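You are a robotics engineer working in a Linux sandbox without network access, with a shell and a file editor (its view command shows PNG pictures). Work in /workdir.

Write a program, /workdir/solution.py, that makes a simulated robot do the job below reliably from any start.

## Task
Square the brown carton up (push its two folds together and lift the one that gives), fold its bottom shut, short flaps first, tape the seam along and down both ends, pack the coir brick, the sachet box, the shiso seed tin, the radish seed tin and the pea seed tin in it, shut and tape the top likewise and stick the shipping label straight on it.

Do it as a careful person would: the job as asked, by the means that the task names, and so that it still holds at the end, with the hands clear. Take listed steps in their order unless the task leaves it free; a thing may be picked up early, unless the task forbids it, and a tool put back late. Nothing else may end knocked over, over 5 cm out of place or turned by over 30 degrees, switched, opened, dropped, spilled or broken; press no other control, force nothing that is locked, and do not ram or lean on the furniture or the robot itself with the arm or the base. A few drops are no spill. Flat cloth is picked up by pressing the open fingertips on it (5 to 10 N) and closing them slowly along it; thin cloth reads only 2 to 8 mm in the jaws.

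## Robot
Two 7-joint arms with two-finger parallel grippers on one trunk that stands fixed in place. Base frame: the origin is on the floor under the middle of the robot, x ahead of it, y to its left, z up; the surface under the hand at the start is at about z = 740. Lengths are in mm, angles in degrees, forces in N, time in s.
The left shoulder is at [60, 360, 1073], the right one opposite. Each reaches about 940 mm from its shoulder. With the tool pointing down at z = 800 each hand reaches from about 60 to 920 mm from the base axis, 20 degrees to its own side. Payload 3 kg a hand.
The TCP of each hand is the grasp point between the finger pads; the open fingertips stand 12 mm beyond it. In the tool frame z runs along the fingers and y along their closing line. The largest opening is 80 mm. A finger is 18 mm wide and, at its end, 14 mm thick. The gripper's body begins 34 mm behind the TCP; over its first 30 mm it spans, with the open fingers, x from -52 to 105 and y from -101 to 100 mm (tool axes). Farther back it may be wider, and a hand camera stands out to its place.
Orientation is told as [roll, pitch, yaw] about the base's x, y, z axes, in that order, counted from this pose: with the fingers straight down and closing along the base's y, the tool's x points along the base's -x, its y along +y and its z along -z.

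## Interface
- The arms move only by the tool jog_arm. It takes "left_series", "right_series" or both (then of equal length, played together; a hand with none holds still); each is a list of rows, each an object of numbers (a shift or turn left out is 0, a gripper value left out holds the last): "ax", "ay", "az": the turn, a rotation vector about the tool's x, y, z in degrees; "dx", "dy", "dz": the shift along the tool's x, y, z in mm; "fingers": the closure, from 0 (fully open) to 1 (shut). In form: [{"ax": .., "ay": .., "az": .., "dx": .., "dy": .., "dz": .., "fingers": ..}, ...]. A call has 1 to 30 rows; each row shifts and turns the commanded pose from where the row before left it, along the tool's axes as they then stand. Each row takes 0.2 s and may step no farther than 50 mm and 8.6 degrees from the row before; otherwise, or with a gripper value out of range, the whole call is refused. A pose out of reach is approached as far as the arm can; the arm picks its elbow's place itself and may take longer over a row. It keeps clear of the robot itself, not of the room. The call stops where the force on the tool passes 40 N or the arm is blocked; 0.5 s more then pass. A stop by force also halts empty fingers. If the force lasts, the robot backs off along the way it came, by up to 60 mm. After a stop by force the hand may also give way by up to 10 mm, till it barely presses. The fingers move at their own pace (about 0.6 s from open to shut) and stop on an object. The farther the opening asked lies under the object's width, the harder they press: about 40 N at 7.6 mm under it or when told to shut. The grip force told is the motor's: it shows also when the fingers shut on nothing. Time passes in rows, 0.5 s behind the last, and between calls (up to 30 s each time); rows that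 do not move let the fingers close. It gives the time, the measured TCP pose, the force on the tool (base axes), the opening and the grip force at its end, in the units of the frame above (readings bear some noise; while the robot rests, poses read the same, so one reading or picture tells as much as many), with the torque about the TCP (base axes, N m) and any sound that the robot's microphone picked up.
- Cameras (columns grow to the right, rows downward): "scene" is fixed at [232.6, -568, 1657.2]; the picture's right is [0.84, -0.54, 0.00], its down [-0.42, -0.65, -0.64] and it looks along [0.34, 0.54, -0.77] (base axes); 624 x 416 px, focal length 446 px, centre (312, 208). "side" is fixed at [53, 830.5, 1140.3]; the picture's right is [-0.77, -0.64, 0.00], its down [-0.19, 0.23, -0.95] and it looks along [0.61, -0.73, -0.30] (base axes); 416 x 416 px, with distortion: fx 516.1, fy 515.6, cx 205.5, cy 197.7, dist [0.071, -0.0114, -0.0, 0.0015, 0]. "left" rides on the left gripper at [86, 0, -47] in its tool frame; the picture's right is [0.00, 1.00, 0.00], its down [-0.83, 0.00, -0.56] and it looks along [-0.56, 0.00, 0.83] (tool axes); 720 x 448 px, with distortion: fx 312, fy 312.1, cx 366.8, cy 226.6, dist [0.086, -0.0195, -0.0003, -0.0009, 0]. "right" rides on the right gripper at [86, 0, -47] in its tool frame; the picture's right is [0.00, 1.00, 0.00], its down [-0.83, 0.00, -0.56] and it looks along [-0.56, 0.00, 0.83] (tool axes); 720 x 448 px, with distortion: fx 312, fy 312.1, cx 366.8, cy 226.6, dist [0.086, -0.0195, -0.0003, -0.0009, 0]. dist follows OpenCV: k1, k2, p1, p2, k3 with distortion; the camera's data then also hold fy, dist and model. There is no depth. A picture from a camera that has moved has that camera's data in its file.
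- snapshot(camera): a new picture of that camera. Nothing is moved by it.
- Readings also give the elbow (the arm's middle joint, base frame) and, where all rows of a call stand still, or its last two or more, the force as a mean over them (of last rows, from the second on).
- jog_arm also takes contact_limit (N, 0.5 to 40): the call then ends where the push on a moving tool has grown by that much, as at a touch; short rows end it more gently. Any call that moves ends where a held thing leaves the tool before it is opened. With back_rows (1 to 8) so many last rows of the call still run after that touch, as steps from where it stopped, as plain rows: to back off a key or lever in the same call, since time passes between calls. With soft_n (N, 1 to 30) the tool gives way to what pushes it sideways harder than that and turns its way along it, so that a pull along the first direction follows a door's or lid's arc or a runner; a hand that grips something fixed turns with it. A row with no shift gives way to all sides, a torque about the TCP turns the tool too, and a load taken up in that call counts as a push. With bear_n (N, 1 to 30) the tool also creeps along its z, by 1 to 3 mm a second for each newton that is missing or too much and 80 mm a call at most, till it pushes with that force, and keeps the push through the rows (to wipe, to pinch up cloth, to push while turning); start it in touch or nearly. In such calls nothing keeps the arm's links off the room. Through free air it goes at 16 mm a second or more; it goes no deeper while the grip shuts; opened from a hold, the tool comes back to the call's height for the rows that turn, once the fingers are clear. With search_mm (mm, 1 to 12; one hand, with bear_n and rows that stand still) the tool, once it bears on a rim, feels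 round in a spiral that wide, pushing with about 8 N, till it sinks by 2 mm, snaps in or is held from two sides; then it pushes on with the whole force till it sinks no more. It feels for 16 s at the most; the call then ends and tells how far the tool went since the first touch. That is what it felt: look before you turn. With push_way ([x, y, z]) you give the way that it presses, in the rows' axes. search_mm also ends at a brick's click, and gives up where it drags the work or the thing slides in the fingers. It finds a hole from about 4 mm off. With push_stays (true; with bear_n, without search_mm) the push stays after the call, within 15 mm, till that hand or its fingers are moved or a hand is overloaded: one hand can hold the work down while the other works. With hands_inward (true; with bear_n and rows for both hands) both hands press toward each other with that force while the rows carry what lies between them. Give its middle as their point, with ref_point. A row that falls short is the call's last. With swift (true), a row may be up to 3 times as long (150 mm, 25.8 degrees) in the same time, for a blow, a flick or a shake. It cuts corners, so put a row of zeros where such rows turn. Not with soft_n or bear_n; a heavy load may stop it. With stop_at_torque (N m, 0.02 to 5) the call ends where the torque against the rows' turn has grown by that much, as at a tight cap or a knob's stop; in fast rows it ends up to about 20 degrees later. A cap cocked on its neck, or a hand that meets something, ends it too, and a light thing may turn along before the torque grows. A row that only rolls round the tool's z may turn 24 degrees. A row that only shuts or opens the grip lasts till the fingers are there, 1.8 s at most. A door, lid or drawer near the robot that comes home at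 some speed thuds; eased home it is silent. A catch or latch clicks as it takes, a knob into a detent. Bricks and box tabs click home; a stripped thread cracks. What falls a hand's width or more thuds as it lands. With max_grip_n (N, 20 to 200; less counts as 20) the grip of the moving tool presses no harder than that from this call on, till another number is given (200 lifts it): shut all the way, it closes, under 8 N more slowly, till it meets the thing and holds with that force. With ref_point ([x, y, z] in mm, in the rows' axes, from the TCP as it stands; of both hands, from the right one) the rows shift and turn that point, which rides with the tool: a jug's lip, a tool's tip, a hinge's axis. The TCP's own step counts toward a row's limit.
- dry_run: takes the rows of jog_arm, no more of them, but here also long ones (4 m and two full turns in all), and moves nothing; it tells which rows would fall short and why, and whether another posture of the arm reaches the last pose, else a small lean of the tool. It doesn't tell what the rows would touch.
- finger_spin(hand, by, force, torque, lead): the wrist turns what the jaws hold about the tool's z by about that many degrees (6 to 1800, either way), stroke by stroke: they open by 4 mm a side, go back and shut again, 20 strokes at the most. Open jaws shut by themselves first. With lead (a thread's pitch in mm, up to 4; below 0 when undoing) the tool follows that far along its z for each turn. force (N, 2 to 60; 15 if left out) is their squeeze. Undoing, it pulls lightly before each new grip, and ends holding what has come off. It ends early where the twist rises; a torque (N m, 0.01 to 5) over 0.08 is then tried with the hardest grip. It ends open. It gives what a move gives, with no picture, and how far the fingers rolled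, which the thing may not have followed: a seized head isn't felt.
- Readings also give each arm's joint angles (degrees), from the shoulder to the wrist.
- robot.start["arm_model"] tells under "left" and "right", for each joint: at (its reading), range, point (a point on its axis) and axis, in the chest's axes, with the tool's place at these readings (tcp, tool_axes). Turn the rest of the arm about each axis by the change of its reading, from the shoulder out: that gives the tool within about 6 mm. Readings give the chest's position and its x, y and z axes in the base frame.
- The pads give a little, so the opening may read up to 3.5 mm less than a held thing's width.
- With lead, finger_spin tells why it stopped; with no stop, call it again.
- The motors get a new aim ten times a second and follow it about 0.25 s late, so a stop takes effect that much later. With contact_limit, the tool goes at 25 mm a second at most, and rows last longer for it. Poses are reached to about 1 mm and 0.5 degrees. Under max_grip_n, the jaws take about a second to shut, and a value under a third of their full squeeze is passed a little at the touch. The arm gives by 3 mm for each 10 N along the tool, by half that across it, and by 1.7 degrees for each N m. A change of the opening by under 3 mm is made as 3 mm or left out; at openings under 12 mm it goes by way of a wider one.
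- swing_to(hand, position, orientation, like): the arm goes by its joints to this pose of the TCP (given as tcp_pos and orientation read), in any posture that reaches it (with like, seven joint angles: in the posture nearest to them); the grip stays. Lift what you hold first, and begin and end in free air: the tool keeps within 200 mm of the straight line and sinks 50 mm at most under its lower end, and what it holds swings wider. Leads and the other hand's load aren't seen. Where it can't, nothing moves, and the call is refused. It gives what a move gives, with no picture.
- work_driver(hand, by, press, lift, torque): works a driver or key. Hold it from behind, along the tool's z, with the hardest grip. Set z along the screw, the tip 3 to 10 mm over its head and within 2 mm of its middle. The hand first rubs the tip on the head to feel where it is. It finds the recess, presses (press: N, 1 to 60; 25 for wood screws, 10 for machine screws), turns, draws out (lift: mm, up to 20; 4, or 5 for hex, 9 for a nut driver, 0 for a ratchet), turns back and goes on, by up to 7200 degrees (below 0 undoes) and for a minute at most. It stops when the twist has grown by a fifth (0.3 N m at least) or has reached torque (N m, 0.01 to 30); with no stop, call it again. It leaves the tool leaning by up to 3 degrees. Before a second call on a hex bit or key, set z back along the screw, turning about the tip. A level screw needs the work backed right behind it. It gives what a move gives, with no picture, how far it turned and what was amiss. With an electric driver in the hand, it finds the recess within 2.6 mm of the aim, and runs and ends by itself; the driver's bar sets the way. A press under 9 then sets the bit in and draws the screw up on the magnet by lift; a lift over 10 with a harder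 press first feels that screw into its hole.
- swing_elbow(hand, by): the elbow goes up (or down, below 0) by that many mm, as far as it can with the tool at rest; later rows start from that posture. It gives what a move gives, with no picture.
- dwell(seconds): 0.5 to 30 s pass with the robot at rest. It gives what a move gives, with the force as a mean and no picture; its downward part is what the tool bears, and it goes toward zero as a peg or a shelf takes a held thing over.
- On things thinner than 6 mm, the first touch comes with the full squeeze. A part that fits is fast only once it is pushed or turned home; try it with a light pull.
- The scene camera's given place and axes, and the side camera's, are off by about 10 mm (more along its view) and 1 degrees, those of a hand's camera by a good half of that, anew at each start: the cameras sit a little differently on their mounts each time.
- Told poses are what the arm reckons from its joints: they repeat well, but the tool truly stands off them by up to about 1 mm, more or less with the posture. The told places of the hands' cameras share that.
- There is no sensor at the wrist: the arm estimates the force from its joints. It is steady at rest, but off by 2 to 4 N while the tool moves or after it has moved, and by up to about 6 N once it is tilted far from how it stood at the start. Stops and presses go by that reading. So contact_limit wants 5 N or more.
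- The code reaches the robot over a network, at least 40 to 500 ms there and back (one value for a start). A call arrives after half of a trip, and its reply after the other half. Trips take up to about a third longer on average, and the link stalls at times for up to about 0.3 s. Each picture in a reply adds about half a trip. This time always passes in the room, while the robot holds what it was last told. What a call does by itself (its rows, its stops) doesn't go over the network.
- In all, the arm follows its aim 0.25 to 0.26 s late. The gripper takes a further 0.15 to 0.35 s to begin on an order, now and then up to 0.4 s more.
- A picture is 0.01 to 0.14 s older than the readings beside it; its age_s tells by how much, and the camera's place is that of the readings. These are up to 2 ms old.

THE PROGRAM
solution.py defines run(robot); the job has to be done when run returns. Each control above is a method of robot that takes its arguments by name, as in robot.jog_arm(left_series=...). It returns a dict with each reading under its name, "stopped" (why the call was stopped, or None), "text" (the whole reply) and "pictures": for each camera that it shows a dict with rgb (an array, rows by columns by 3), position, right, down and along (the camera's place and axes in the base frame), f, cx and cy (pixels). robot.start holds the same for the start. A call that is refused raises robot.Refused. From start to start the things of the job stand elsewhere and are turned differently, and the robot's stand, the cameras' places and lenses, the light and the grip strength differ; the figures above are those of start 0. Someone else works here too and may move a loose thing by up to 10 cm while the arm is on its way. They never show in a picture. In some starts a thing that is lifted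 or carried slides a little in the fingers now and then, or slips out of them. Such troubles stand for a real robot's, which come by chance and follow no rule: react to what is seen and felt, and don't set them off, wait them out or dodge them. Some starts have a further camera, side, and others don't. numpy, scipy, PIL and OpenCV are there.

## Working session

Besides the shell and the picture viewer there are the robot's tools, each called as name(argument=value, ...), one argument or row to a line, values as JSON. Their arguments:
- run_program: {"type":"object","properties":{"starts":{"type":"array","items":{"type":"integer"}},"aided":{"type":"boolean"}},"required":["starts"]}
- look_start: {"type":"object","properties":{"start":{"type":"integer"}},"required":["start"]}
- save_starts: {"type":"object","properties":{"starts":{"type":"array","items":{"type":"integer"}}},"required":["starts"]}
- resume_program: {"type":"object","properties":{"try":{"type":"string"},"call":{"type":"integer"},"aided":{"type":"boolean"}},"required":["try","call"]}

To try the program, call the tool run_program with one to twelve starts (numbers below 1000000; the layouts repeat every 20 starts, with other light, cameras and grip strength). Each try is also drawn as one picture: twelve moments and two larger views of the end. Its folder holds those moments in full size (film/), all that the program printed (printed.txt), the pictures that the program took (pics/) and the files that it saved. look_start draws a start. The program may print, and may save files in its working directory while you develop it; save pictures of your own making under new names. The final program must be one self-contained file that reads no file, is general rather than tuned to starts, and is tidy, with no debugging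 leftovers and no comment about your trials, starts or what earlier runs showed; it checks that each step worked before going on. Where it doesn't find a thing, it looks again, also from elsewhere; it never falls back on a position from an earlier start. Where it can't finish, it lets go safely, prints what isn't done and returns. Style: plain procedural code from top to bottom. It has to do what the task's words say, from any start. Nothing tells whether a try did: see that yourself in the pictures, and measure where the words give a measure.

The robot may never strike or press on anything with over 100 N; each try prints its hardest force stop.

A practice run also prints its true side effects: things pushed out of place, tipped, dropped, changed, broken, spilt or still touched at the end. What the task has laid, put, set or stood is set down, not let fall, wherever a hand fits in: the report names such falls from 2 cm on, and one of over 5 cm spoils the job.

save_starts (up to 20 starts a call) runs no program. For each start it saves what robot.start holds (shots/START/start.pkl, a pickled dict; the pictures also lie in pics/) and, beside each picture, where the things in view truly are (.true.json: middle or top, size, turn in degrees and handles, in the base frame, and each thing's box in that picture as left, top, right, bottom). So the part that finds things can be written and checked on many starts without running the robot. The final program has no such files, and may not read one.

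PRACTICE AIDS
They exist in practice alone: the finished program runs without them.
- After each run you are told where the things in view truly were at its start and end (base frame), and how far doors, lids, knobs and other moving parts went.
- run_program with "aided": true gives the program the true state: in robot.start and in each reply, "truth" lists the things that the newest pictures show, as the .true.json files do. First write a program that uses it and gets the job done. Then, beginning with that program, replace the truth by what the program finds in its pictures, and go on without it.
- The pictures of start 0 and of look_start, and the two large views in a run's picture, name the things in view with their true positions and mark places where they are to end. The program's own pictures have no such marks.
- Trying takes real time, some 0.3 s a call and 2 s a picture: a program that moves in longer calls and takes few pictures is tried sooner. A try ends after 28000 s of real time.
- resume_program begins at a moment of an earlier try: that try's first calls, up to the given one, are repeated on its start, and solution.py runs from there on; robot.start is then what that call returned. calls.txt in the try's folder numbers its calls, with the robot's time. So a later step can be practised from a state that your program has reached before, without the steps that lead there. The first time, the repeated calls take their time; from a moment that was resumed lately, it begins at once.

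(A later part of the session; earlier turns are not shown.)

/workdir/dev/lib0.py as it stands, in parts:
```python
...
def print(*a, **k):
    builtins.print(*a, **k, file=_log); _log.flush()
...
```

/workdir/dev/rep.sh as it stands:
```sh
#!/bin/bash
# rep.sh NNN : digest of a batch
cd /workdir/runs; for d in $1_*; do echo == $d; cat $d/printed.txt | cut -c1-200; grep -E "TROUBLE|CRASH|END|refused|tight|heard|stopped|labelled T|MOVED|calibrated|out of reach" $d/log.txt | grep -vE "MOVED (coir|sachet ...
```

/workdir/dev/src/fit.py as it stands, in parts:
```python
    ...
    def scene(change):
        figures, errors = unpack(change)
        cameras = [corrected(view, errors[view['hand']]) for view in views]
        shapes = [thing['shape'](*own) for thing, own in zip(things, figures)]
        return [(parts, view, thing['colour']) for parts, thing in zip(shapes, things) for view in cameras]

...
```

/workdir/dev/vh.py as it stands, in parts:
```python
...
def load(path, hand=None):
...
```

run_program(
  starts=[521,603,606,608,611,613,614,619],
  aided=true,
)

```text
start 521: the program ran to its end; ended at 353 s after 237 calls; force stops 0; side effects: none; picture: runs/136_start521/film.png
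truly, at the start (base frame, mm): brown carton middle [456.0, 78.0, 742.0], turned -90.0 degrees; coir brick middle [595.0, 455.0, 763.0], turned -78.0 degrees; brown carton inside top [411.0, 78.0, 818.0], turned -90.0 degrees; sachet box middle [457.0, 432.0, 761.0], turned -85.0 degrees; shiso seed tin middle [451.0, 336.0, 766.0], turned -89.0 degrees; radish seed tin middle [542.0, 351.0, 766.0], turned -79.0 degrees; pea seed tin middle [633.0, 366.0, 766.0], turned -69.0 degrees; shipping label middle [512.0, -456.0, 815.0], turned -99.0 degrees; brown carton back top flap middle [546.0, -71.0, 751.0], turned to 0.0 degrees (shut 90.0, open 0.0); picking board middle [534.0, 398.0, 743.0], turned -81.0 degrees; brown carton right top flap middle [542.0, -106.0, 744.0], turned to -0.0 degrees (shut 90.0, open 0.0); brown carton front top flap middle [544.0, 79.0, 742.0], turned to 0.0 degrees (shut 90.0, open 0.0); brown carton back wall middle [457.0, -72.0, 751.0], turned to 178.0 degrees (shut 90.0, open 0.0); brown carton left top flap middle [540.0, 114.0, 748.0], turned to 0.0 degrees (shut 90.0, open 0.0); brown carton right wall middle [457.0, -107.0, 744.0], turned to 2.0 degrees (shut 90.0, open 0.0); red tape gun middle [544.0, -280.0, 769.0], turned 10.0 degrees
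truly, at the end (base frame, mm): brown carton middle [592.0, 61.0, 866.0], turned 129.0 degrees; coir brick middle [595.0, 455.0, 763.0], turned -78.0 degrees; brown carton inside top [533.0, 12.0, 911.0], turned 129.0 degrees; sachet box middle [457.0, 432.0, 761.0], turned -85.0 degrees; shiso seed tin middle [451.0, 336.0, 766.0], turned -89.0 degrees; radish seed tin middle [542.0, 351.0, 766.0], turned -79.0 degrees; pea seed tin middle [633.0, 366.0, 766.0], turned -69.0 degrees; shipping label middle [513.0, -456.0, 815.0], turned -99.0 degrees; brown carton right bottom flap middle [482.0, 71.0, 914.0], turned to 89.1 degrees (shut 90.0, open 0.0); brown carton front bottom flap middle [570.0, 43.0, 943.0], turned to 47.2 degrees (shut 90.0, open 0.0); brown carton right wall middle [459.0, 101.0, 866.0], turned to 87.4 degrees (shut 90.0, open 0.0); brown carton back bottom flap middle [491.0, -14.0, 943.0], turned to 47.2 degrees (shut 90.0, open 0.0); red tape gun middle [544.0, -280.0, 769.0], turned 10.0 degrees; label feeder middle [545.0, -461.0, 777.0], turned -99.0 degrees; brown carton right top flap middle [460.0, 101.0, 782.0], turned to 0.3 degrees (shut 90.0, open 0.0); brown carton left bottom flap middle [578.0, -41.0, 914.0], turned to 88.9 degrees (shut 90.0, open 0.0)
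truly, parts that move: brown carton back top flap turns from 90 (shut) to 0 (open) degrees: 0 at the start, 0 to 0.6 on the way, 0.6 at the end; brown carton right top flap turns from 90 (shut) to 0 (open) degrees: -0 at the start, -0 to 0.3 on the way, 0.3 at the end; brown carton front top flap turns from 90 (shut) to 0 (open) degrees: 0 at the start, 0 to 0.7 on the way, 0.7 at the end; brown carton back wall turns from 90 (shut) to 0 (open) degrees: 178 at the start, 45 to 178 on the way, 92.6 at the end; brown carton left top flap turns from 90 (shut) to 0 (open) degrees: 0 at the start, 0 to 0 on the way, 0 at the end; brown carton right wall turns from 90 (shut) to 0 (open) degrees: 2 at the start, 2 to 135 on the way, 87.4 at the end; brown carton left wall turns from 90 (shut) to 0 (open) degrees: 2 at the start, 2 to 135 on the way, 87.4 at the end; brown carton left bottom flap turns from 90 (shut) to 0 (open) degrees: 0 at the start, 0 to 150.5 on the way, 88.9 at the end
Stopped, because the fingers did not pass round the tape gun. Not done: taping its bottom, turning it over, packing the goods, folding its top, taping its top, sticking the label on.

start 603: the program ran to its end; ended at 1622 s after 975 calls; force stops 0; side effects: none; picture: runs/136_start603/film.png
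truly, at the start (base frame, mm): brown carton middle [587.0, 50.0, 742.0], turned -88.0 degrees; coir brick middle [619.0, 257.0, 763.0], turned -178.0 degrees; brown carton inside top [542.0, 48.0, 818.0], turned -88.0 degrees; sachet box middle [622.0, 397.0, 761.0], turned 175.0 degrees; shiso seed tin middle [528.0, 421.0, 766.0], turned 171.0 degrees; radish seed tin middle [526.0, 329.0, 766.0], turned -179.0 degrees; pea seed tin middle [525.0, 237.0, 766.0], turned -169.0 degrees; shipping label middle [662.0, -518.0, 815.0], turned -82.0 degrees; picking board middle [574.0, 328.0, 743.0], turned 179.0 degrees; brown carton back bottom flap middle [504.0, -103.0, 751.0], turned to 0.0 degrees (shut 90.0, open 0.0); brown carton right bottom flap middle [510.0, -138.0, 744.0], turned to -0.0 degrees (shut 90.0, open 0.0); brown carton back wall middle [593.0, -100.0, 751.0], turned to 178.0 degrees (shut 90.0, open 0.0); brown carton back top flap middle [682.0, -96.0, 751.0], turned to 0.0 degrees (shut 90.0, open 0.0); brown carton front bottom flap middle [498.0, 47.0, 742.0], turned to 0.0 degrees (shut 90.0, open 0.0); brown carton left bottom flap middle [501.0, 82.0, 748.0], turned to 0.0 degrees (shut 90.0, open 0.0); brown carton left wall middle [585.0, 85.0, 748.0], turned to 2.0 degrees (shut 90.0, open 0.0)
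truly, at the end (base frame, mm): brown carton middle [529.0, 19.0, 792.0], turned 29.0 degrees; coir brick middle [578.0, -14.0, 763.0], turned 30.0 degrees; brown carton inside top [567.0, -48.0, 748.0], turned 29.0 degrees; sachet box middle [525.0, -36.0, 761.0], turned 30.0 degrees; shiso seed tin middle [572.0, -99.0, 766.0], turned 6.0 degrees; radish seed tin middle [547.0, -11.0, 798.0], turned 75.0 degrees; pea seed tin middle [575.0, -58.0, 803.0], turned 88.0 degrees; shipping label middle [587.0, -76.0, 845.0], turned -60.0 degrees; brown carton front top flap middle [548.0, -14.0, 843.0], turned to 90.2 degrees (shut 90.0, open 0.0); brown carton back top flap middle [587.0, -80.0, 843.0], turned to 90.2 degrees (shut 90.0, open 0.0); brown carton left top flap middle [503.0, -83.0, 839.0], turned to 89.9 degrees (shut 90.0, open 0.0); brown carton right top flap middle [632.0, -12.0, 839.0], turned to 89.9 degrees (shut 90.0, open 0.0); brown carton back wall middle [606.0, -114.0, 792.0], turned to 90.9 degrees (shut 90.0, open 0.0); red tape gun middle [644.0, -322.0, 769.0], turned 10.0 degrees; brown carton left wall middle [470.0, -102.0, 792.0], turned to 89.1 degrees (shut 90.0, open 0.0); brown carton right wall middle [665.0, 7.0, 792.0], turned to 89.1 degrees (shut 90.0, open 0.0)
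truly, parts that move: brown carton back bottom flap turns from 90 (shut) to 0 (open) degrees: 0 at the start, -87.8 to 90.3 on the way, 90 at the end; brown carton right bottom flap turns from 90 (shut) to 0 (open) degrees: -0 at the start, -0 to 150.1 on the way, 89.7 at the end; brown carton back wall turns from 90 (shut) to 0 (open) degrees: 178 at the start, 45 to 178 on the way, 90.9 at the end; brown carton back top flap turns from 90 (shut) to 0 (open) degrees: 0 at the start, -115.9 to 90.3 on the way, 90.2 at the end; brown carton front bottom flap turns from 90 (shut) to 0 (open) degrees: 0 at the start, -88.9 to 90.3 on the way, 90 at the end; brown carton left bottom flap turns from 90 (shut) to 0 (open) degrees: 0 at the start, 0 to 147.6 on the way, 89.7 at the end; brown carton left wall turns from 90 (shut) to 0 (open) degrees: 2 at the start, 2 to 135 on the way, 89.1 at the end; brown carton left top flap turns from 90 (shut) to 0 (open) degrees: 0 at the start, -126.1 to 151.8 on the way, 89.9 at the end
The carton is packed, taped and labelled.

start 606: the program ran to its end; ended at 1521 s after 949 calls; force stops 0; side effects: none; picture: runs/136_start606/film.png
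truly, at the start (base frame, mm): brown carton middle [610.0, 135.0, 742.0], turned -86.0 degrees; coir brick middle [587.0, 495.0, 763.0], turned 10.0 degrees; brown carton inside top [566.0, 132.0, 818.0], turned -86.0 degrees; sachet box middle [604.0, 356.0, 761.0], turned 3.0 degrees; shiso seed tin middle [700.0, 346.0, 766.0], turned -1.0 degrees; radish seed tin middle [689.0, 437.0, 766.0], turned 9.0 degrees; pea seed tin middle [678.0, 528.0, 766.0], turned 19.0 degrees; shipping label middle [649.0, -406.0, 815.0], turned -95.0 degrees; picking board middle [641.0, 431.0, 743.0], turned 7.0 degrees; brown carton back bottom flap middle [531.0, -20.0, 751.0], turned to 0.0 degrees (shut 90.0, open 0.0); brown carton right bottom flap middle [537.0, -55.0, 744.0], turned to -0.0 degrees (shut 90.0, open 0.0); brown carton back wall middle [620.0, -14.0, 751.0], turned to 178.0 degrees (shut 90.0, open 0.0); brown carton right wall middle [622.0, -50.0, 744.0], turned to 2.0 degrees (shut 90.0, open 0.0); red tape gun middle [630.0, -235.0, 769.0], turned 8.0 degrees; brown carton front bottom flap middle [522.0, 130.0, 742.0], turned to 0.0 degrees (shut 90.0, open 0.0); brown carton back top flap middle [708.0, -9.0, 751.0], turned to 0.0 degrees (shut 90.0, open 0.0)
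truly, at the end (base frame, mm): brown carton middle [519.0, 117.0, 792.0], turned 28.0 degrees; coir brick middle [566.0, 82.0, 763.0], turned -152.0 degrees; brown carton inside top [556.0, 50.0, 748.0], turned 28.0 degrees; sachet box middle [515.0, 64.0, 761.0], turned -151.0 degrees; shiso seed tin middle [559.0, -4.0, 766.0], turned -163.0 degrees; radish seed tin middle [535.0, 86.0, 798.0], turned -97.0 degrees; pea seed tin middle [563.0, 37.0, 803.0], turned -86.0 degrees; shipping label middle [575.0, 20.0, 845.0], turned -61.0 degrees; brown carton back top flap middle [575.0, 16.0, 843.0], turned to 90.2 degrees (shut 90.0, open 0.0); brown carton front top flap middle [538.0, 83.0, 843.0], turned to 90.2 degrees (shut 90.0, open 0.0); brown carton left top flap middle [491.0, 15.0, 839.0], turned to 89.9 degrees (shut 90.0, open 0.0); brown carton right top flap middle [621.0, 85.0, 839.0], turned to 89.9 degrees (shut 90.0, open 0.0); red tape gun middle [623.0, -229.0, 769.0], turned 4.0 degrees; brown carton back wall middle [593.0, -18.0, 792.0], turned to 90.2 degrees (shut 90.0, open 0.0); brown carton left wall middle [458.0, -4.0, 792.0], turned to 89.8 degrees (shut 90.0, open 0.0); brown carton right wall middle [655.0, 103.0, 792.0], turned to 89.8 degrees (shut 90.0, open 0.0)
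truly, parts that move: brown carton back bottom flap turns from 90 (shut) to 0 (open) degrees: 0 at the start, -89.3 to 90.3 on the way, 90 at the end; brown carton right bottom flap turns from 90 (shut) to 0 (open) degrees: -0 at the start, -0 to 149 on the way, 89.7 at the end; brown carton back wall turns from 90 (shut) to 0 (open) degrees: 178 at the start, 45 to 178 on the way, 90.2 at the end; brown carton right wall turns from 90 (shut) to 0 (open) degrees: 2 at the start, 2 to 135 on the way, 89.8 at the end; brown carton front bottom flap turns from 90 (shut) to 0 (open) degrees: 0 at the start, -89.1 to 90.3 on the way, 90 at the end; brown carton back top flap turns from 90 (shut) to 0 (open) degrees: 0 at the start, -116.7 to 90.3 on the way, 90.2 at the end; brown carton left bottom flap turns from 90 (shut) to 0 (open) degrees: 0 at the start, 0 to 146 on the way, 89.7 at the end; brown carton left wall turns from 90 (shut) to 0 (open) degrees: 2 at the start, 2 to 135 on the way, 89.8 at the end
The carton is packed, taped and labelled.

start 608: the program ran to its end; ended at 1565 s after 976 calls; force stops 0; side effects: none; picture: runs/136_start608/film.png
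truly, at the start (base frame, mm): brown carton middle [560.0, 5.0, 742.0], turned -90.0 degrees; coir brick middle [627.0, 354.0, 763.0], turned -87.0 degrees; brown carton inside top [515.0, 5.0, 818.0], turned -90.0 degrees; sachet box middle [487.0, 356.0, 761.0], turned -95.0 degrees; shiso seed tin middle [465.0, 262.0, 766.0], turned -98.0 degrees; radish seed tin middle [557.0, 261.0, 766.0], turned -88.0 degrees; pea seed tin middle [649.0, 260.0, 766.0], turned -78.0 degrees; shipping label middle [622.0, -500.0, 815.0], turned -90.0 degrees; brown carton back top flap middle [649.0, -145.0, 751.0], turned to 0.0 degrees (shut 90.0, open 0.0); picking board middle [557.0, 309.0, 743.0], turned -91.0 degrees; brown carton right top flap middle [645.0, -180.0, 744.0], turned to -0.0 degrees (shut 90.0, open 0.0); brown carton back wall middle [560.0, -145.0, 751.0], turned to 178.0 degrees (shut 90.0, open 0.0); brown carton right wall middle [560.0, -180.0, 744.0], turned to 2.0 degrees (shut 90.0, open 0.0); red tape gun middle [605.0, -350.0, 769.0], turned 10.0 degrees; brown carton back bottom flap middle [471.0, -145.0, 751.0], turned to 0.0 degrees (shut 90.0, open 0.0); brown carton right bottom flap middle [475.0, -180.0, 744.0], turned to -0.0 degrees (shut 90.0, open 0.0)
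truly, at the end (base frame, mm): brown carton middle [510.0, 4.0, 792.0], turned 29.0 degrees; coir brick middle [558.0, -30.0, 763.0], turned -150.0 degrees; brown carton inside top [546.0, -64.0, 748.0], turned 29.0 degrees; sachet box middle [505.0, -50.0, 761.0], turned -151.0 degrees; shiso seed tin middle [551.0, -115.0, 766.0], turned 99.0 degrees; radish seed tin middle [526.0, -25.0, 798.0], turned 171.0 degrees; pea seed tin middle [553.0, -72.0, 803.0], turned -177.0 degrees; shipping label middle [568.0, -92.0, 845.0], turned -61.0 degrees; brown carton back top flap middle [568.0, -96.0, 843.0], turned to 90.2 degrees (shut 90.0, open 0.0); brown carton front top flap middle [528.0, -30.0, 843.0], turned to 90.2 degrees (shut 90.0, open 0.0); brown carton left top flap middle [483.0, -98.0, 839.0], turned to 89.9 degrees (shut 90.0, open 0.0); brown carton right top flap middle [613.0, -28.0, 839.0], turned to 89.9 degrees (shut 90.0, open 0.0); red tape gun middle [589.0, -336.0, 769.0], turned 0.0 degrees; brown carton back wall middle [586.0, -130.0, 792.0], turned to 91.4 degrees (shut 90.0, open 0.0); brown carton left wall middle [450.0, -117.0, 792.0], turned to 88.6 degrees (shut 90.0, open 0.0); brown carton right wall middle [646.0, -10.0, 792.0], turned to 88.6 degrees (shut 90.0, open 0.0)
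truly, parts that move: brown carton back top flap turns from 90 (shut) to 0 (open) degrees: 0 at the start, -115.6 to 90.3 on the way, 90.2 at the end; brown carton right top flap turns from 90 (shut) to 0 (open) degrees: -0 at the start, -126.4 to 152.5 on the way, 89.9 at the end; brown carton back wall turns from 90 (shut) to 0 (open) degrees: 178 at the start, 45 to 178 on the way, 91.4 at the end; brown carton right wall turns from 90 (shut) to 0 (open) degrees: 2 at the start, 2 to 135 on the way, 88.6 at the end; brown carton back bottom flap turns from 90 (shut) to 0 (open) degrees: 0 at the start, -89.3 to 90.3 on the way, 90 at the end; brown carton right bottom flap turns from 90 (shut) to 0 (open) degrees: -0 at the start, -0 to 150.8 on the way, 89.7 at the end; brown carton left bottom flap turns from 90 (shut) to 0 (open) degrees: 0 at the start, 0 to 148.7 on the way, 89.7 at the end; brown carton left wall turns from 90 (shut) to 0 (open) degrees: 2 at the start, 2 to 135 on the way, 88.6 at the end
The carton is packed, taped and labelled.

start 611: the program ran to its end; ended at 2377 s after 1176 calls; force stops 0; side effects: none; picture: runs/136_start611/film.png
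truly, at the start (base frame, mm): brown carton middle [582.0, 53.0, 742.0], turned -95.0 degrees; coir brick middle [579.0, 254.0, 763.0], turned 98.0 degrees; brown carton inside top [538.0, 57.0, 818.0], turned -95.0 degrees; sachet box middle [719.0, 265.0, 761.0], turned 91.0 degrees; shiso seed tin middle [733.0, 361.0, 766.0], turned 87.0 degrees; radish seed tin middle [641.0, 353.0, 766.0], turned 97.0 degrees; pea seed tin middle [550.0, 346.0, 766.0], turned 107.0 degrees; shipping label middle [660.0, -506.0, 815.0], turned -94.0 degrees; brown carton back wall middle [570.0, -97.0, 751.0], turned to 178.0 degrees (shut 90.0, open 0.0); brown carton right wall middle [567.0, -132.0, 744.0], turned to 2.0 degrees (shut 90.0, open 0.0); brown carton back bottom flap middle [481.0, -89.0, 751.0], turned to 0.0 degrees (shut 90.0, open 0.0); brown carton right bottom flap middle [482.0, -124.0, 744.0], turned to -0.0 degrees (shut 90.0, open 0.0); brown carton back top flap middle [658.0, -104.0, 751.0], turned to 0.0 degrees (shut 90.0, open 0.0); brown carton right top flap middle [651.0, -139.0, 744.0], turned to -0.0 degrees (shut 90.0, open 0.0); picking board middle [645.0, 306.0, 743.0], turned 95.0 degrees; brown carton front bottom flap middle [494.0, 60.0, 742.0], turned to 0.0 degrees (shut 90.0, open 0.0)
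truly, at the end (base frame, mm): brown carton middle [525.0, 17.0, 792.0], turned 30.0 degrees; coir brick middle [577.0, -13.0, 763.0], turned 30.0 degrees; brown carton inside top [563.0, -49.0, 748.0], turned 30.0 degrees; sachet box middle [524.0, -35.0, 761.0], turned 32.0 degrees; shiso seed tin middle [572.0, -100.0, 766.0], turned -70.0 degrees; radish seed tin middle [544.0, -9.0, 798.0], turned 148.0 degrees; pea seed tin middle [568.0, -57.0, 802.0], turned 2.0 degrees; shipping label middle [585.0, -76.0, 845.0], turned -59.0 degrees; brown carton front top flap middle [544.0, -16.0, 843.0], turned to 90.2 degrees (shut 90.0, open 0.0); brown carton back top flap middle [586.0, -80.0, 843.0], turned to 90.2 degrees (shut 90.0, open 0.0); brown carton left top flap middle [501.0, -84.0, 839.0], turned to 89.9 degrees (shut 90.0, open 0.0); brown carton right top flap middle [629.0, -12.0, 839.0], turned to 89.9 degrees (shut 90.0, open 0.0); red tape gun middle [607.0, -323.0, 769.0], turned 12.0 degrees; brown carton back wall middle [605.0, -113.0, 792.0], turned to 91.8 degrees (shut 90.0, open 0.0); brown carton left wall middle [468.0, -104.0, 792.0], turned to 88.2 degrees (shut 90.0, open 0.0); brown carton right wall middle [662.0, 8.0, 792.0], turned to 88.2 degrees (shut 90.0, open 0.0)
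truly, parts that move: brown carton back wall turns from 90 (shut) to 0 (open) degrees: 178 at the start, 45 to 178 on the way, 91.8 at the end; brown carton right wall turns from 90 (shut) to 0 (open) degrees: 2 at the start, 2 to 135 on the way, 88.2 at the end; brown carton back bottom flap turns from 90 (shut) to 0 (open) degrees: 0 at the start, -88.9 to 90.3 on the way, 90 at the end; brown carton right bottom flap turns from 90 (shut) to 0 (open) degrees: -0 at the start, -0 to 149.6 on the way, 89.7 at the end; brown carton back top flap turns from 90 (shut) to 0 (open) degrees: 0 at the start, -114.8 to 90.3 on the way, 90.2 at the end; brown carton right top flap turns from 90 (shut) to 0 (open) degrees: -0 at the start, -125.8 to 153.2 on the way, 89.9 at the end; brown carton front bottom flap turns from 90 (shut) to 0 (open) degrees: 0 at the start, -89.4 to 90.3 on the way, 90 at the end; brown carton left bottom flap turns from 90 (shut) to 0 (open) degrees: 0 at the start, 0 to 148.7 on the way, 89.7 at the end
The carton is packed, taped and labelled.

start 613: the program ran to its end; ended at 1845 s after 1128 calls; force stops 0; side effects: none; picture: runs/136_start613/film.png
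truly, at the start (base frame, mm): brown carton middle [401.0, 47.0, 742.0], turned -98.0 degrees; coir brick middle [395.0, 397.0, 763.0], turned 34.0 degrees; brown carton inside top [357.0, 53.0, 818.0], turned -98.0 degrees; sachet box middle [468.0, 277.0, 761.0], turned 27.0 degrees; shiso seed tin middle [560.0, 307.0, 766.0], turned 23.0 degrees; radish seed tin middle [512.0, 385.0, 766.0], turned 33.0 degrees; pea seed tin middle [464.0, 464.0, 766.0], turned 43.0 degrees; shipping label middle [487.0, -461.0, 815.0], turned -95.0 degrees; carton leaflet middle [783.0, -227.0, 873.0], turned -96.0 degrees; white t-shirt middle [776.0, 180.0, 782.0], its own corners (two of the hem, then the upper outer ends) [[653.0, 178.0, 744.0], [791.0, 200.0, 741.0], [684.0, 54.0, 742.0], [703.0, 242.0, 741.0]], the middle of its top edge [905.0, 150.0, 744.0], 13% lying open; brown carton front top flap middle [489.0, 34.0, 742.0], turned to 0.0 degrees (shut 90.0, open 0.0); brown carton left top flap middle [491.0, 70.0, 748.0], turned to 0.0 degrees (shut 90.0, open 0.0); brown carton back top flap middle [468.0, -114.0, 751.0], turned to 0.0 degrees (shut 90.0, open 0.0); picking board middle [471.0, 361.0, 743.0], turned 31.0 degrees; brown carton left wall middle [407.0, 82.0, 748.0], turned to 2.0 degrees (shut 90.0, open 0.0); brown carton back wall middle [380.0, -101.0, 751.0], turned to 178.0 degrees (shut 90.0, open 0.0)
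truly, at the end (base frame, mm): brown carton middle [470.0, 52.0, 792.0], turned 27.0 degrees; coir brick middle [520.0, 17.0, 763.0], turned 29.0 degrees; brown carton inside top [505.0, -16.0, 748.0], turned 27.0 degrees; sachet box middle [467.0, -2.0, 761.0], turned 29.0 degrees; shiso seed tin middle [509.0, -68.0, 766.0], turned -133.0 degrees; radish seed tin middle [486.0, 22.0, 798.0], turned -69.0 degrees; pea seed tin middle [517.0, -26.0, 803.0], turned -56.0 degrees; shipping label middle [527.0, -46.0, 845.0], turned -62.0 degrees; brown carton front top flap middle [488.0, 18.0, 843.0], turned to 90.2 degrees (shut 90.0, open 0.0); brown carton back top flap middle [527.0, -48.0, 843.0], turned to 90.3 degrees (shut 90.0, open 0.0); red tape gun middle [449.0, -294.0, 769.0], turned 5.0 degrees; brown carton left top flap middle [442.0, -48.0, 839.0], turned to 90.0 degrees (shut 90.0, open 0.0); brown carton right top flap middle [574.0, 18.0, 839.0], turned to 90.0 degrees (shut 90.0, open 0.0); brown carton back wall middle [545.0, -82.0, 792.0], turned to 92.0 degrees (shut 90.0, open 0.0); brown carton left wall middle [408.0, -67.0, 792.0], turned to 88.0 degrees (shut 90.0, open 0.0); brown carton right wall middle [607.0, 36.0, 792.0], turned to 88.0 degrees (shut 90.0, open 0.0)
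truly, parts that move: brown carton front top flap turns from 90 (shut) to 0 (open) degrees: 0 at the start, -119.3 to 90.3 on the way, 90.2 at the end; brown carton left top flap turns from 90 (shut) to 0 (open) degrees: 0 at the start, -126.3 to 152.5 on the way, 90 at the end; brown carton back top flap turns from 90 (shut) to 0 (open) degrees: 0 at the start, -119.1 to 90.3 on the way, 90.3 at the end; brown carton left wall turns from 90 (shut) to 0 (open) degrees: 2 at the start, 2 to 135 on the way, 88 at the end; brown carton back wall turns from 90 (shut) to 0 (open) degrees: 178 at the start, 45 to 178 on the way, 92 at the end; brown carton right top flap turns from 90 (shut) to 0 (open) degrees: -0 at the start, -125.5 to 150.3 on the way, 90 at the end; brown carton right wall turns from 90 (shut) to 0 (open) degrees: 2 at the start, 2 to 135 on the way, 88 at the end; brown carton left bottom flap turns from 90 (shut) to 0 (open) degrees: 0 at the start, 0 to 148.8 on the way, 89.7 at the end
The carton is packed, taped and labelled.

start 614: the program ran to its end; ended at 1689 s after 1074 calls; force stops 0; side effects: none; picture: runs/136_start614/film.png
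truly, at the start (base frame, mm): brown carton middle [580.0, 84.0, 742.0], turned -65.0 degrees; coir brick middle [551.0, 439.0, 763.0], turned 32.0 degrees; brown carton inside top [539.0, 65.0, 818.0], turned -65.0 degrees; sachet box middle [619.0, 317.0, 761.0], turned 25.0 degrees; shiso seed tin middle [712.0, 344.0, 766.0], turned 21.0 degrees; radish seed tin middle [667.0, 424.0, 766.0], turned 31.0 degrees; pea seed tin middle [622.0, 504.0, 766.0], turned 41.0 degrees; shipping label middle [672.0, -456.0, 815.0], turned -99.0 degrees; brown carton back bottom flap middle [561.0, -90.0, 751.0], turned to 0.0 degrees (shut 90.0, open 0.0); brown carton front bottom flap middle [499.0, 47.0, 742.0], turned to 0.0 degrees (shut 90.0, open 0.0); brown carton left bottom flap middle [488.0, 80.0, 748.0], turned to 0.0 degrees (shut 90.0, open 0.0); brown carton right bottom flap middle [580.0, -120.0, 744.0], turned to -0.0 degrees (shut 90.0, open 0.0); brown carton back wall middle [642.0, -53.0, 751.0], turned to 178.0 degrees (shut 90.0, open 0.0); brown carton left wall middle [565.0, 115.0, 748.0], turned to 2.0 degrees (shut 90.0, open 0.0); red tape gun middle [598.0, -289.0, 769.0], turned 10.0 degrees; brown carton left top flap middle [643.0, 151.0, 748.0], turned to 0.0 degrees (shut 90.0, open 0.0)
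truly, at the end (base frame, mm): brown carton middle [541.0, 54.0, 792.0], turned 29.0 degrees; coir brick middle [594.0, 22.0, 763.0], turned 29.0 degrees; brown carton inside top [579.0, -13.0, 748.0], turned 29.0 degrees; sachet box middle [540.0, -1.0, 761.0], turned 31.0 degrees; shiso seed tin middle [587.0, -64.0, 766.0], turned -138.0 degrees; radish seed tin middle [560.0, 23.0, 798.0], turned -68.0 degrees; pea seed tin middle [589.0, -25.0, 803.0], turned -80.0 degrees; shipping label middle [600.0, -40.0, 845.0], turned -60.0 degrees; brown carton front top flap middle [560.0, 20.0, 843.0], turned to 90.2 degrees (shut 90.0, open 0.0); brown carton back top flap middle [601.0, -45.0, 843.0], turned to 90.2 degrees (shut 90.0, open 0.0); brown carton left top flap middle [516.0, -47.0, 839.0], turned to 89.9 degrees (shut 90.0, open 0.0); red tape gun middle [599.0, -293.0, 769.0], turned 9.0 degrees; brown carton right top flap middle [646.0, 23.0, 839.0], turned to 89.9 degrees (shut 90.0, open 0.0); brown carton back wall middle [620.0, -79.0, 792.0], turned to 91.7 degrees (shut 90.0, open 0.0); brown carton left wall middle [483.0, -67.0, 792.0], turned to 88.3 degrees (shut 90.0, open 0.0); brown carton right wall middle [678.0, 42.0, 792.0], turned to 88.3 degrees (shut 90.0, open 0.0)
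truly, parts that move: brown carton back bottom flap turns from 90 (shut) to 0 (open) degrees: 0 at the start, -89.8 to 90.3 on the way, 90 at the end; brown carton front bottom flap turns from 90 (shut) to 0 (open) degrees: 0 at the start, -88.3 to 90.3 on the way, 90 at the end; brown carton left bottom flap turns from 90 (shut) to 0 (open) degrees: 0 at the start, 0 to 149.8 on the way, 89.7 at the end; brown carton right bottom flap turns from 90 (shut) to 0 (open) degrees: -0 at the start, -0 to 151.7 on the way, 89.7 at the end; brown carton back wall turns from 90 (shut) to 0 (open) degrees: 178 at the start, 45 to 178 on the way, 91.7 at the end; brown carton left wall turns from 90 (shut) to 0 (open) degrees: 2 at the start, 2 to 135 on the way, 88.3 at the end; brown carton left top flap turns from 90 (shut) to 0 (open) degrees: 0 at the start, -125.9 to 152.9 on the way, 89.9 at the end; brown carton right wall turns from 90 (shut) to 0 (open) degrees: 2 at the start, 2 to 135 on the way, 88.3 at the end
The carton is packed, taped and labelled.

start 619: the program ran to its end; ended at 1651 s after 966 calls; force stops 0; side effects: none; picture: runs/136_start619/film.png
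truly, at the start (base frame, mm): brown carton middle [481.0, 60.0, 742.0], turned -89.0 degrees; coir brick middle [494.0, 397.0, 763.0], turned 44.0 degrees; brown carton inside top [437.0, 60.0, 818.0], turned -89.0 degrees; sachet box middle [585.0, 291.0, 761.0], turned 37.0 degrees; shiso seed tin middle [671.0, 336.0, 766.0], turned 33.0 degrees; radish seed tin middle [611.0, 405.0, 766.0], turned 43.0 degrees; pea seed tin middle [550.0, 475.0, 766.0], turned 53.0 degrees; shipping label middle [572.0, -450.0, 815.0], turned -90.0 degrees; picking board middle [574.0, 374.0, 743.0], turned 41.0 degrees; brown carton back bottom flap middle [394.0, -90.0, 751.0], turned to 0.0 degrees (shut 90.0, open 0.0); brown carton back wall middle [483.0, -89.0, 751.0], turned to 178.0 degrees (shut 90.0, open 0.0); brown carton right bottom flap middle [398.0, -125.0, 744.0], turned to -0.0 degrees (shut 90.0, open 0.0); brown carton left wall middle [481.0, 96.0, 748.0], turned to 2.0 degrees (shut 90.0, open 0.0); brown carton right wall middle [483.0, -125.0, 744.0], turned to 2.0 degrees (shut 90.0, open 0.0); brown carton left top flap middle [566.0, 96.0, 748.0], turned to 0.0 degrees (shut 90.0, open 0.0); brown carton front bottom flap middle [392.0, 60.0, 742.0], turned to 0.0 degrees (shut 90.0, open 0.0)
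truly, at the end (base frame, mm): brown carton middle [513.0, 61.0, 792.0], turned 28.0 degrees; coir brick middle [560.0, 26.0, 763.0], turned 29.0 degrees; brown carton inside top [549.0, -7.0, 748.0], turned 28.0 degrees; sachet box middle [507.0, 7.0, 762.0], turned 29.0 degrees; shiso seed tin middle [554.0, -59.0, 766.0], turned -127.0 degrees; radish seed tin middle [529.0, 29.0, 798.0], turned -58.0 degrees; pea seed tin middle [557.0, -18.0, 803.0], turned -46.0 degrees; shipping label middle [569.0, -35.0, 845.0], turned -62.0 degrees; brown carton back top flap middle [571.0, -39.0, 843.0], turned to 90.1 degrees (shut 90.0, open 0.0); brown carton front top flap middle [531.0, 27.0, 843.0], turned to 90.2 degrees (shut 90.0, open 0.0); red tape gun middle [523.0, -282.0, 769.0], turned 10.0 degrees; brown carton left top flap middle [485.0, -39.0, 839.0], turned to 89.9 degrees (shut 90.0, open 0.0); brown carton right top flap middle [617.0, 27.0, 839.0], turned to 89.9 degrees (shut 90.0, open 0.0); brown carton back wall middle [588.0, -73.0, 792.0], turned to 91.8 degrees (shut 90.0, open 0.0); brown carton left wall middle [452.0, -58.0, 792.0], turned to 88.2 degrees (shut 90.0, open 0.0); brown carton right wall middle [650.0, 46.0, 792.0], turned to 88.2 degrees (shut 90.0, open 0.0)
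truly, parts that move: brown carton back bottom flap turns from 90 (shut) to 0 (open) degrees: 0 at the start, -89.9 to 90.3 on the way, 90 at the end; brown carton back wall turns from 90 (shut) to 0 (open) degrees: 178 at the start, 45 to 178 on the way, 91.8 at the end; brown carton right bottom flap turns from 90 (shut) to 0 (open) degrees: -0 at the start, -0 to 152.2 on the way, 89.7 at the end; brown carton left wall turns from 90 (shut) to 0 (open) degrees: 2 at the start, 2 to 135 on the way, 88.2 at the end; brown carton right wall turns from 90 (shut) to 0 (open) degrees: 2 at the start, 2 to 135 on the way, 88.2 at the end; brown carton left top flap turns from 90 (shut) to 0 (open) degrees: 0 at the start, -125 to 150.8 on the way, 89.9 at the end; brown carton front bottom flap turns from 90 (shut) to 0 (open) degrees: 0 at the start, -87.8 to 90.3 on the way, 90 at the end; brown carton back top flap turns from 90 (shut) to 0 (open) degrees: 0 at the start, -116 to 90.3 on the way, 90.1 at the end
The carton is packed, taped and labelled.
```

```bash
cd /workdir/dev; ./rep.sh 136 20 | grep -vE "calibrated|labelled True|stopped in row.*held thing left the tool; the commanded pose is now the measured one'\]" | sed 's/; the commanded pose is now the measured one//' | cut -c1-220; grep -E "close look red|drag_gun|found tape" ../runs/136_start521/log.txt | head -16
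```

```text
== 136_start521
Stopped, because the fingers did not pass round the tape gun. Not done: taping its bottom, turning it over, packing the goods, folding its top, taping its top, sticking the label on.
  #193 TROUBLE the fingers did not pass round the tape gun [('drag_gun', 1267), ('reach_round', 854)] L [ 510.2  243.4 1075. ] [-1.1  0.5  1.3] R [ 422.6 -319.7  776.7] [-0.6  1.2  0.7]
  #206 TROUBLE the fingers did not pass round the tape gun [('drag_gun', 1267), ('reach_round', 854)] L [ 509.4  243.  1074.9] [-0.7 -0.2  0.6] R [ 423.  -320.1  778.6] [-0.9  1.7  0.7]
  #219 TROUBLE the fingers did not pass round the tape gun [('drag_gun', 1267), ('reach_round', 854)] L [ 509.4  243.1 1074.9] [-1.4  0.8  1.2] R [ 421.9 -319.8  779. ] [-1.5  2.1  3.6]
  #232 TROUBLE the fingers did not pass round the tape gun [('drag_gun', 1267), ('reach_round', 854)] L [ 509.5  243.1 1074.8] [-1.   1.2  0.6] R [ 422.9 -320.6  779.8] [-0.2  1.1  5.1]
#237 END t=353 cpu 26
== 136_start603
The carton is packed, taped and labelled.
#975 END t=1622 cpu 73
== 136_start606
The carton is packed, taped and labelled.
#949 END t=1521 cpu 67
== 136_start608
The carton is packed, taped and labelled.
#976 END t=1564 cpu 70
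== 136_start611
The carton is packed, taped and labelled.
 #571 TROUBLE stopped in row 8 (left hand): the held thing left the tool [('pack', 1708), ('follow', 877), ('go', 188), ('move', 181)] L [595.  164.9 945.3] [ 0.8 -0.5 -0.4] R [ 536.4 -290.2 1075. ] [ 0.5  0.2 -1.2]
  #604 MOVED brown carton [501.0, -112.0, 792.0] 131.0 -> [498.0, -136.0, 792.0] 136.0 90
 #834 TROUBLE stopped in row 20 (right hand): the held thing left the tool [('tape_half', 1489), ('put_back', 889), ('go', 188), ('move', 181)] L [538.5 -29.  851.4] [ 0.1 -0.9  1.5] R [ 565.  -349.9  873.1] [-1.3 -0
 #937 ['stopped in row 11 (left hand): the arm was blocked (hand on something outside)']
 #937 TROUBLE stopped in row 11 (left hand): the arm was blocked (hand on something outside) [('swivel', 1104), ('both', 193), ('move', 181)] L [609.3  19.5 829.7] [-0.9  0.3 -0.9] R [ 522.6 -140.   829.3] [-0.6 -0.6
#1176 END t=2375 cpu 129
== 136_start613
The carton is packed, taped and labelled.
 #350 TROUBLE stopped in row 4 (right hand): the held thing left the tool [('tape_half', 1487), ('follow', 877), ('go', 188), ('move', 181)] L [474.7  13.4 924.6] [1.3 0.7 1.7] R [ 453.5 -314.3  871.5] [ 0.2 -0.9 -2.
 #978 tight right 3/5
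 #979 tight right 3/5
#1128 END t=1845 cpu 120
== 136_start614
The carton is packed, taped and labelled.
 #229 TROUBLE stopped in row 7 (right hand): the held thing left the tool [('tape_half', 1489), ('put_back', 889), ('go', 188), ('move', 181)] L [545.2  17.1 924.6] [-1.  -0.7  2.2] R [ 608.5 -340.5  999.9] [-0.8 -1.
 #683 TROUBLE stopped in row 9 (left hand): the held thing left the tool [('pack', 1708), ('follow', 877), ('go', 188), ('move', 181)] L [610.5 290.2 944.6] [ 0.4 -1.   1.2] R [ 556.9 -244.3 1075. ] [-1.4  0.4 -0.2]
#1074 END t=1688 cpu 102
== 136_start619
The carton is packed, taped and labelled.
#966 END t=1650 cpu 66
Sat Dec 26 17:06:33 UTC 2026
 #7 found tape gun q 1.02 [ 549.  -283.1   10.5] err [ 5.  -3.1  0.5]
 #38 found tape gun q 0.98 [ 545.2 -280.2   10.3] err [ 1.2 -0.2  0.3]
 #184 drag_gun t=289
  #189 found tape gun q 1.01 [ 544.7 -280.    10.2] err [0.7 0.  0.2]
  #192 close look red q 0.56 [-0.1  0.8  0.5]
  #193 TROUBLE the fingers did not pass round the tape gun [('drag_gun', 1267), ('reach_round', 854)] L [ 510.2  243.4 1075. ] [-1.1  0.5  1.3] R [ 422.6 -319.7  776.7] [-0.6  1.2  0.7]
 #196 drag_gun t=306
  #202 found tape gun q 1.02 [ 544.5 -280.    10.3] err [ 0.5 -0.   0.3]
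  #205 close look red q 0.56 [0.1 0.8 0.4]
  #206 TROUBLE the fingers did not pass round the tape gun [('drag_gun', 1267), ('reach_round', 854)] L [ 509.4  243.  1074.9] [-0.7 -0.2  0.6] R [ 423.  -320.1  778.6] [-0.9  1.7  0.7]
 #209 drag_gun t=321
  #215 found tape gun q 1.03 [ 544.6 -280.2   10.3] err [ 0.6 -0.2  0.3]
  #218 close look red q 0.54 [-0.1  1.1  0.5]
  #219 TROUBLE the fingers did not pass round the tape gun [('drag_gun', 1267), ('reach_round', 854)] L [ 509.4  243.1 1074.9] [-1.4  0.8  1.2] R [ 421.9 -319.8  779. ] [-1.5  2.1  3.6]
 #222 drag_gun t=336
  #228 found tape gun q 1.02 [ 544.8 -279.9   10.2] err [0.8 0.1 0.2]
```

```bash
cd /workdir/runs/136_start521; ls pics/*scene*.png; python3 - <<'E'
import cv2, glob, json, numpy as np, pickle
f = sorted(glob.glob('pics/*scene.png'))[1]; j = json.load(open(f[:-3] + 'json')); im = cv2.imread(f)
print({k: j[k] for k in ('position', 'along') if k in j})
d = np.array([470, -380, 800]) - j['position']; u = j['cx'] + j['f'] * d @ j['right'] / (d @ j['along']); v = j['cy'] + j['f'] * d @ j['down'] / (d @ j['along']); print(u, v)
u, v = int(np.clip(u, 90, 534)), int(np.clip(v, 70, 346))
cv2.imwrite('/tmp/z.png', cv2.resize(im[v - 70:v + 70, u - 90:u + 90], None, fx=5, fy=5, interpolation=cv2.INTER_CUBIC))
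p = pickle.load(open(sorted(glob.glob('p0192*'))[0], 'rb')); print(p['reply']['right_joint angles'], p['reply']['right_elbow'], p['S']['at']['label'])
E
grep -A1 "#193" log.txt | head -3 | cut -c1-250; sed -n 190,194p calls.txt
```

```text
pics/000_scene.png
pics/228_scene.png
pics/241_scene.png
pics/254_scene.png
pics/267_scene.png
{'position': [240.6, -766.7, 1490.9], 'along': [0.2823, 0.7019, -0.654]}
351.09818970133165 340.35152563607903
[-71.8, 40.1, 71.3, 144.8, -49.8, 57.9, 32.4] [204.2, -548.0, 1298.0] [ 513.06940532 -456.15520289   -9.35528776]
  #193 ["stopped in row 12 (right hand): the force on the tool changed by as much as was asked; the commanded pose now lies on the row's line, as far along as the tool g"]
  #193 TROUBLE the fingers did not pass round the tape gun [('drag_gun', 1267), ('reach_round', 854)] L [ 510.2  243.4 1075. ] [-1.1  0.5  1.3] R [ 422.6 -319.7  776.7] [-0.6  1.2  0.7]
 #194 let_go t=301
190 296.5 s jog_arm
191 297.6 s jog_arm
192 297.7 s snapshot
193 301.1 s jog_arm
194 301.2 s snapshot
```

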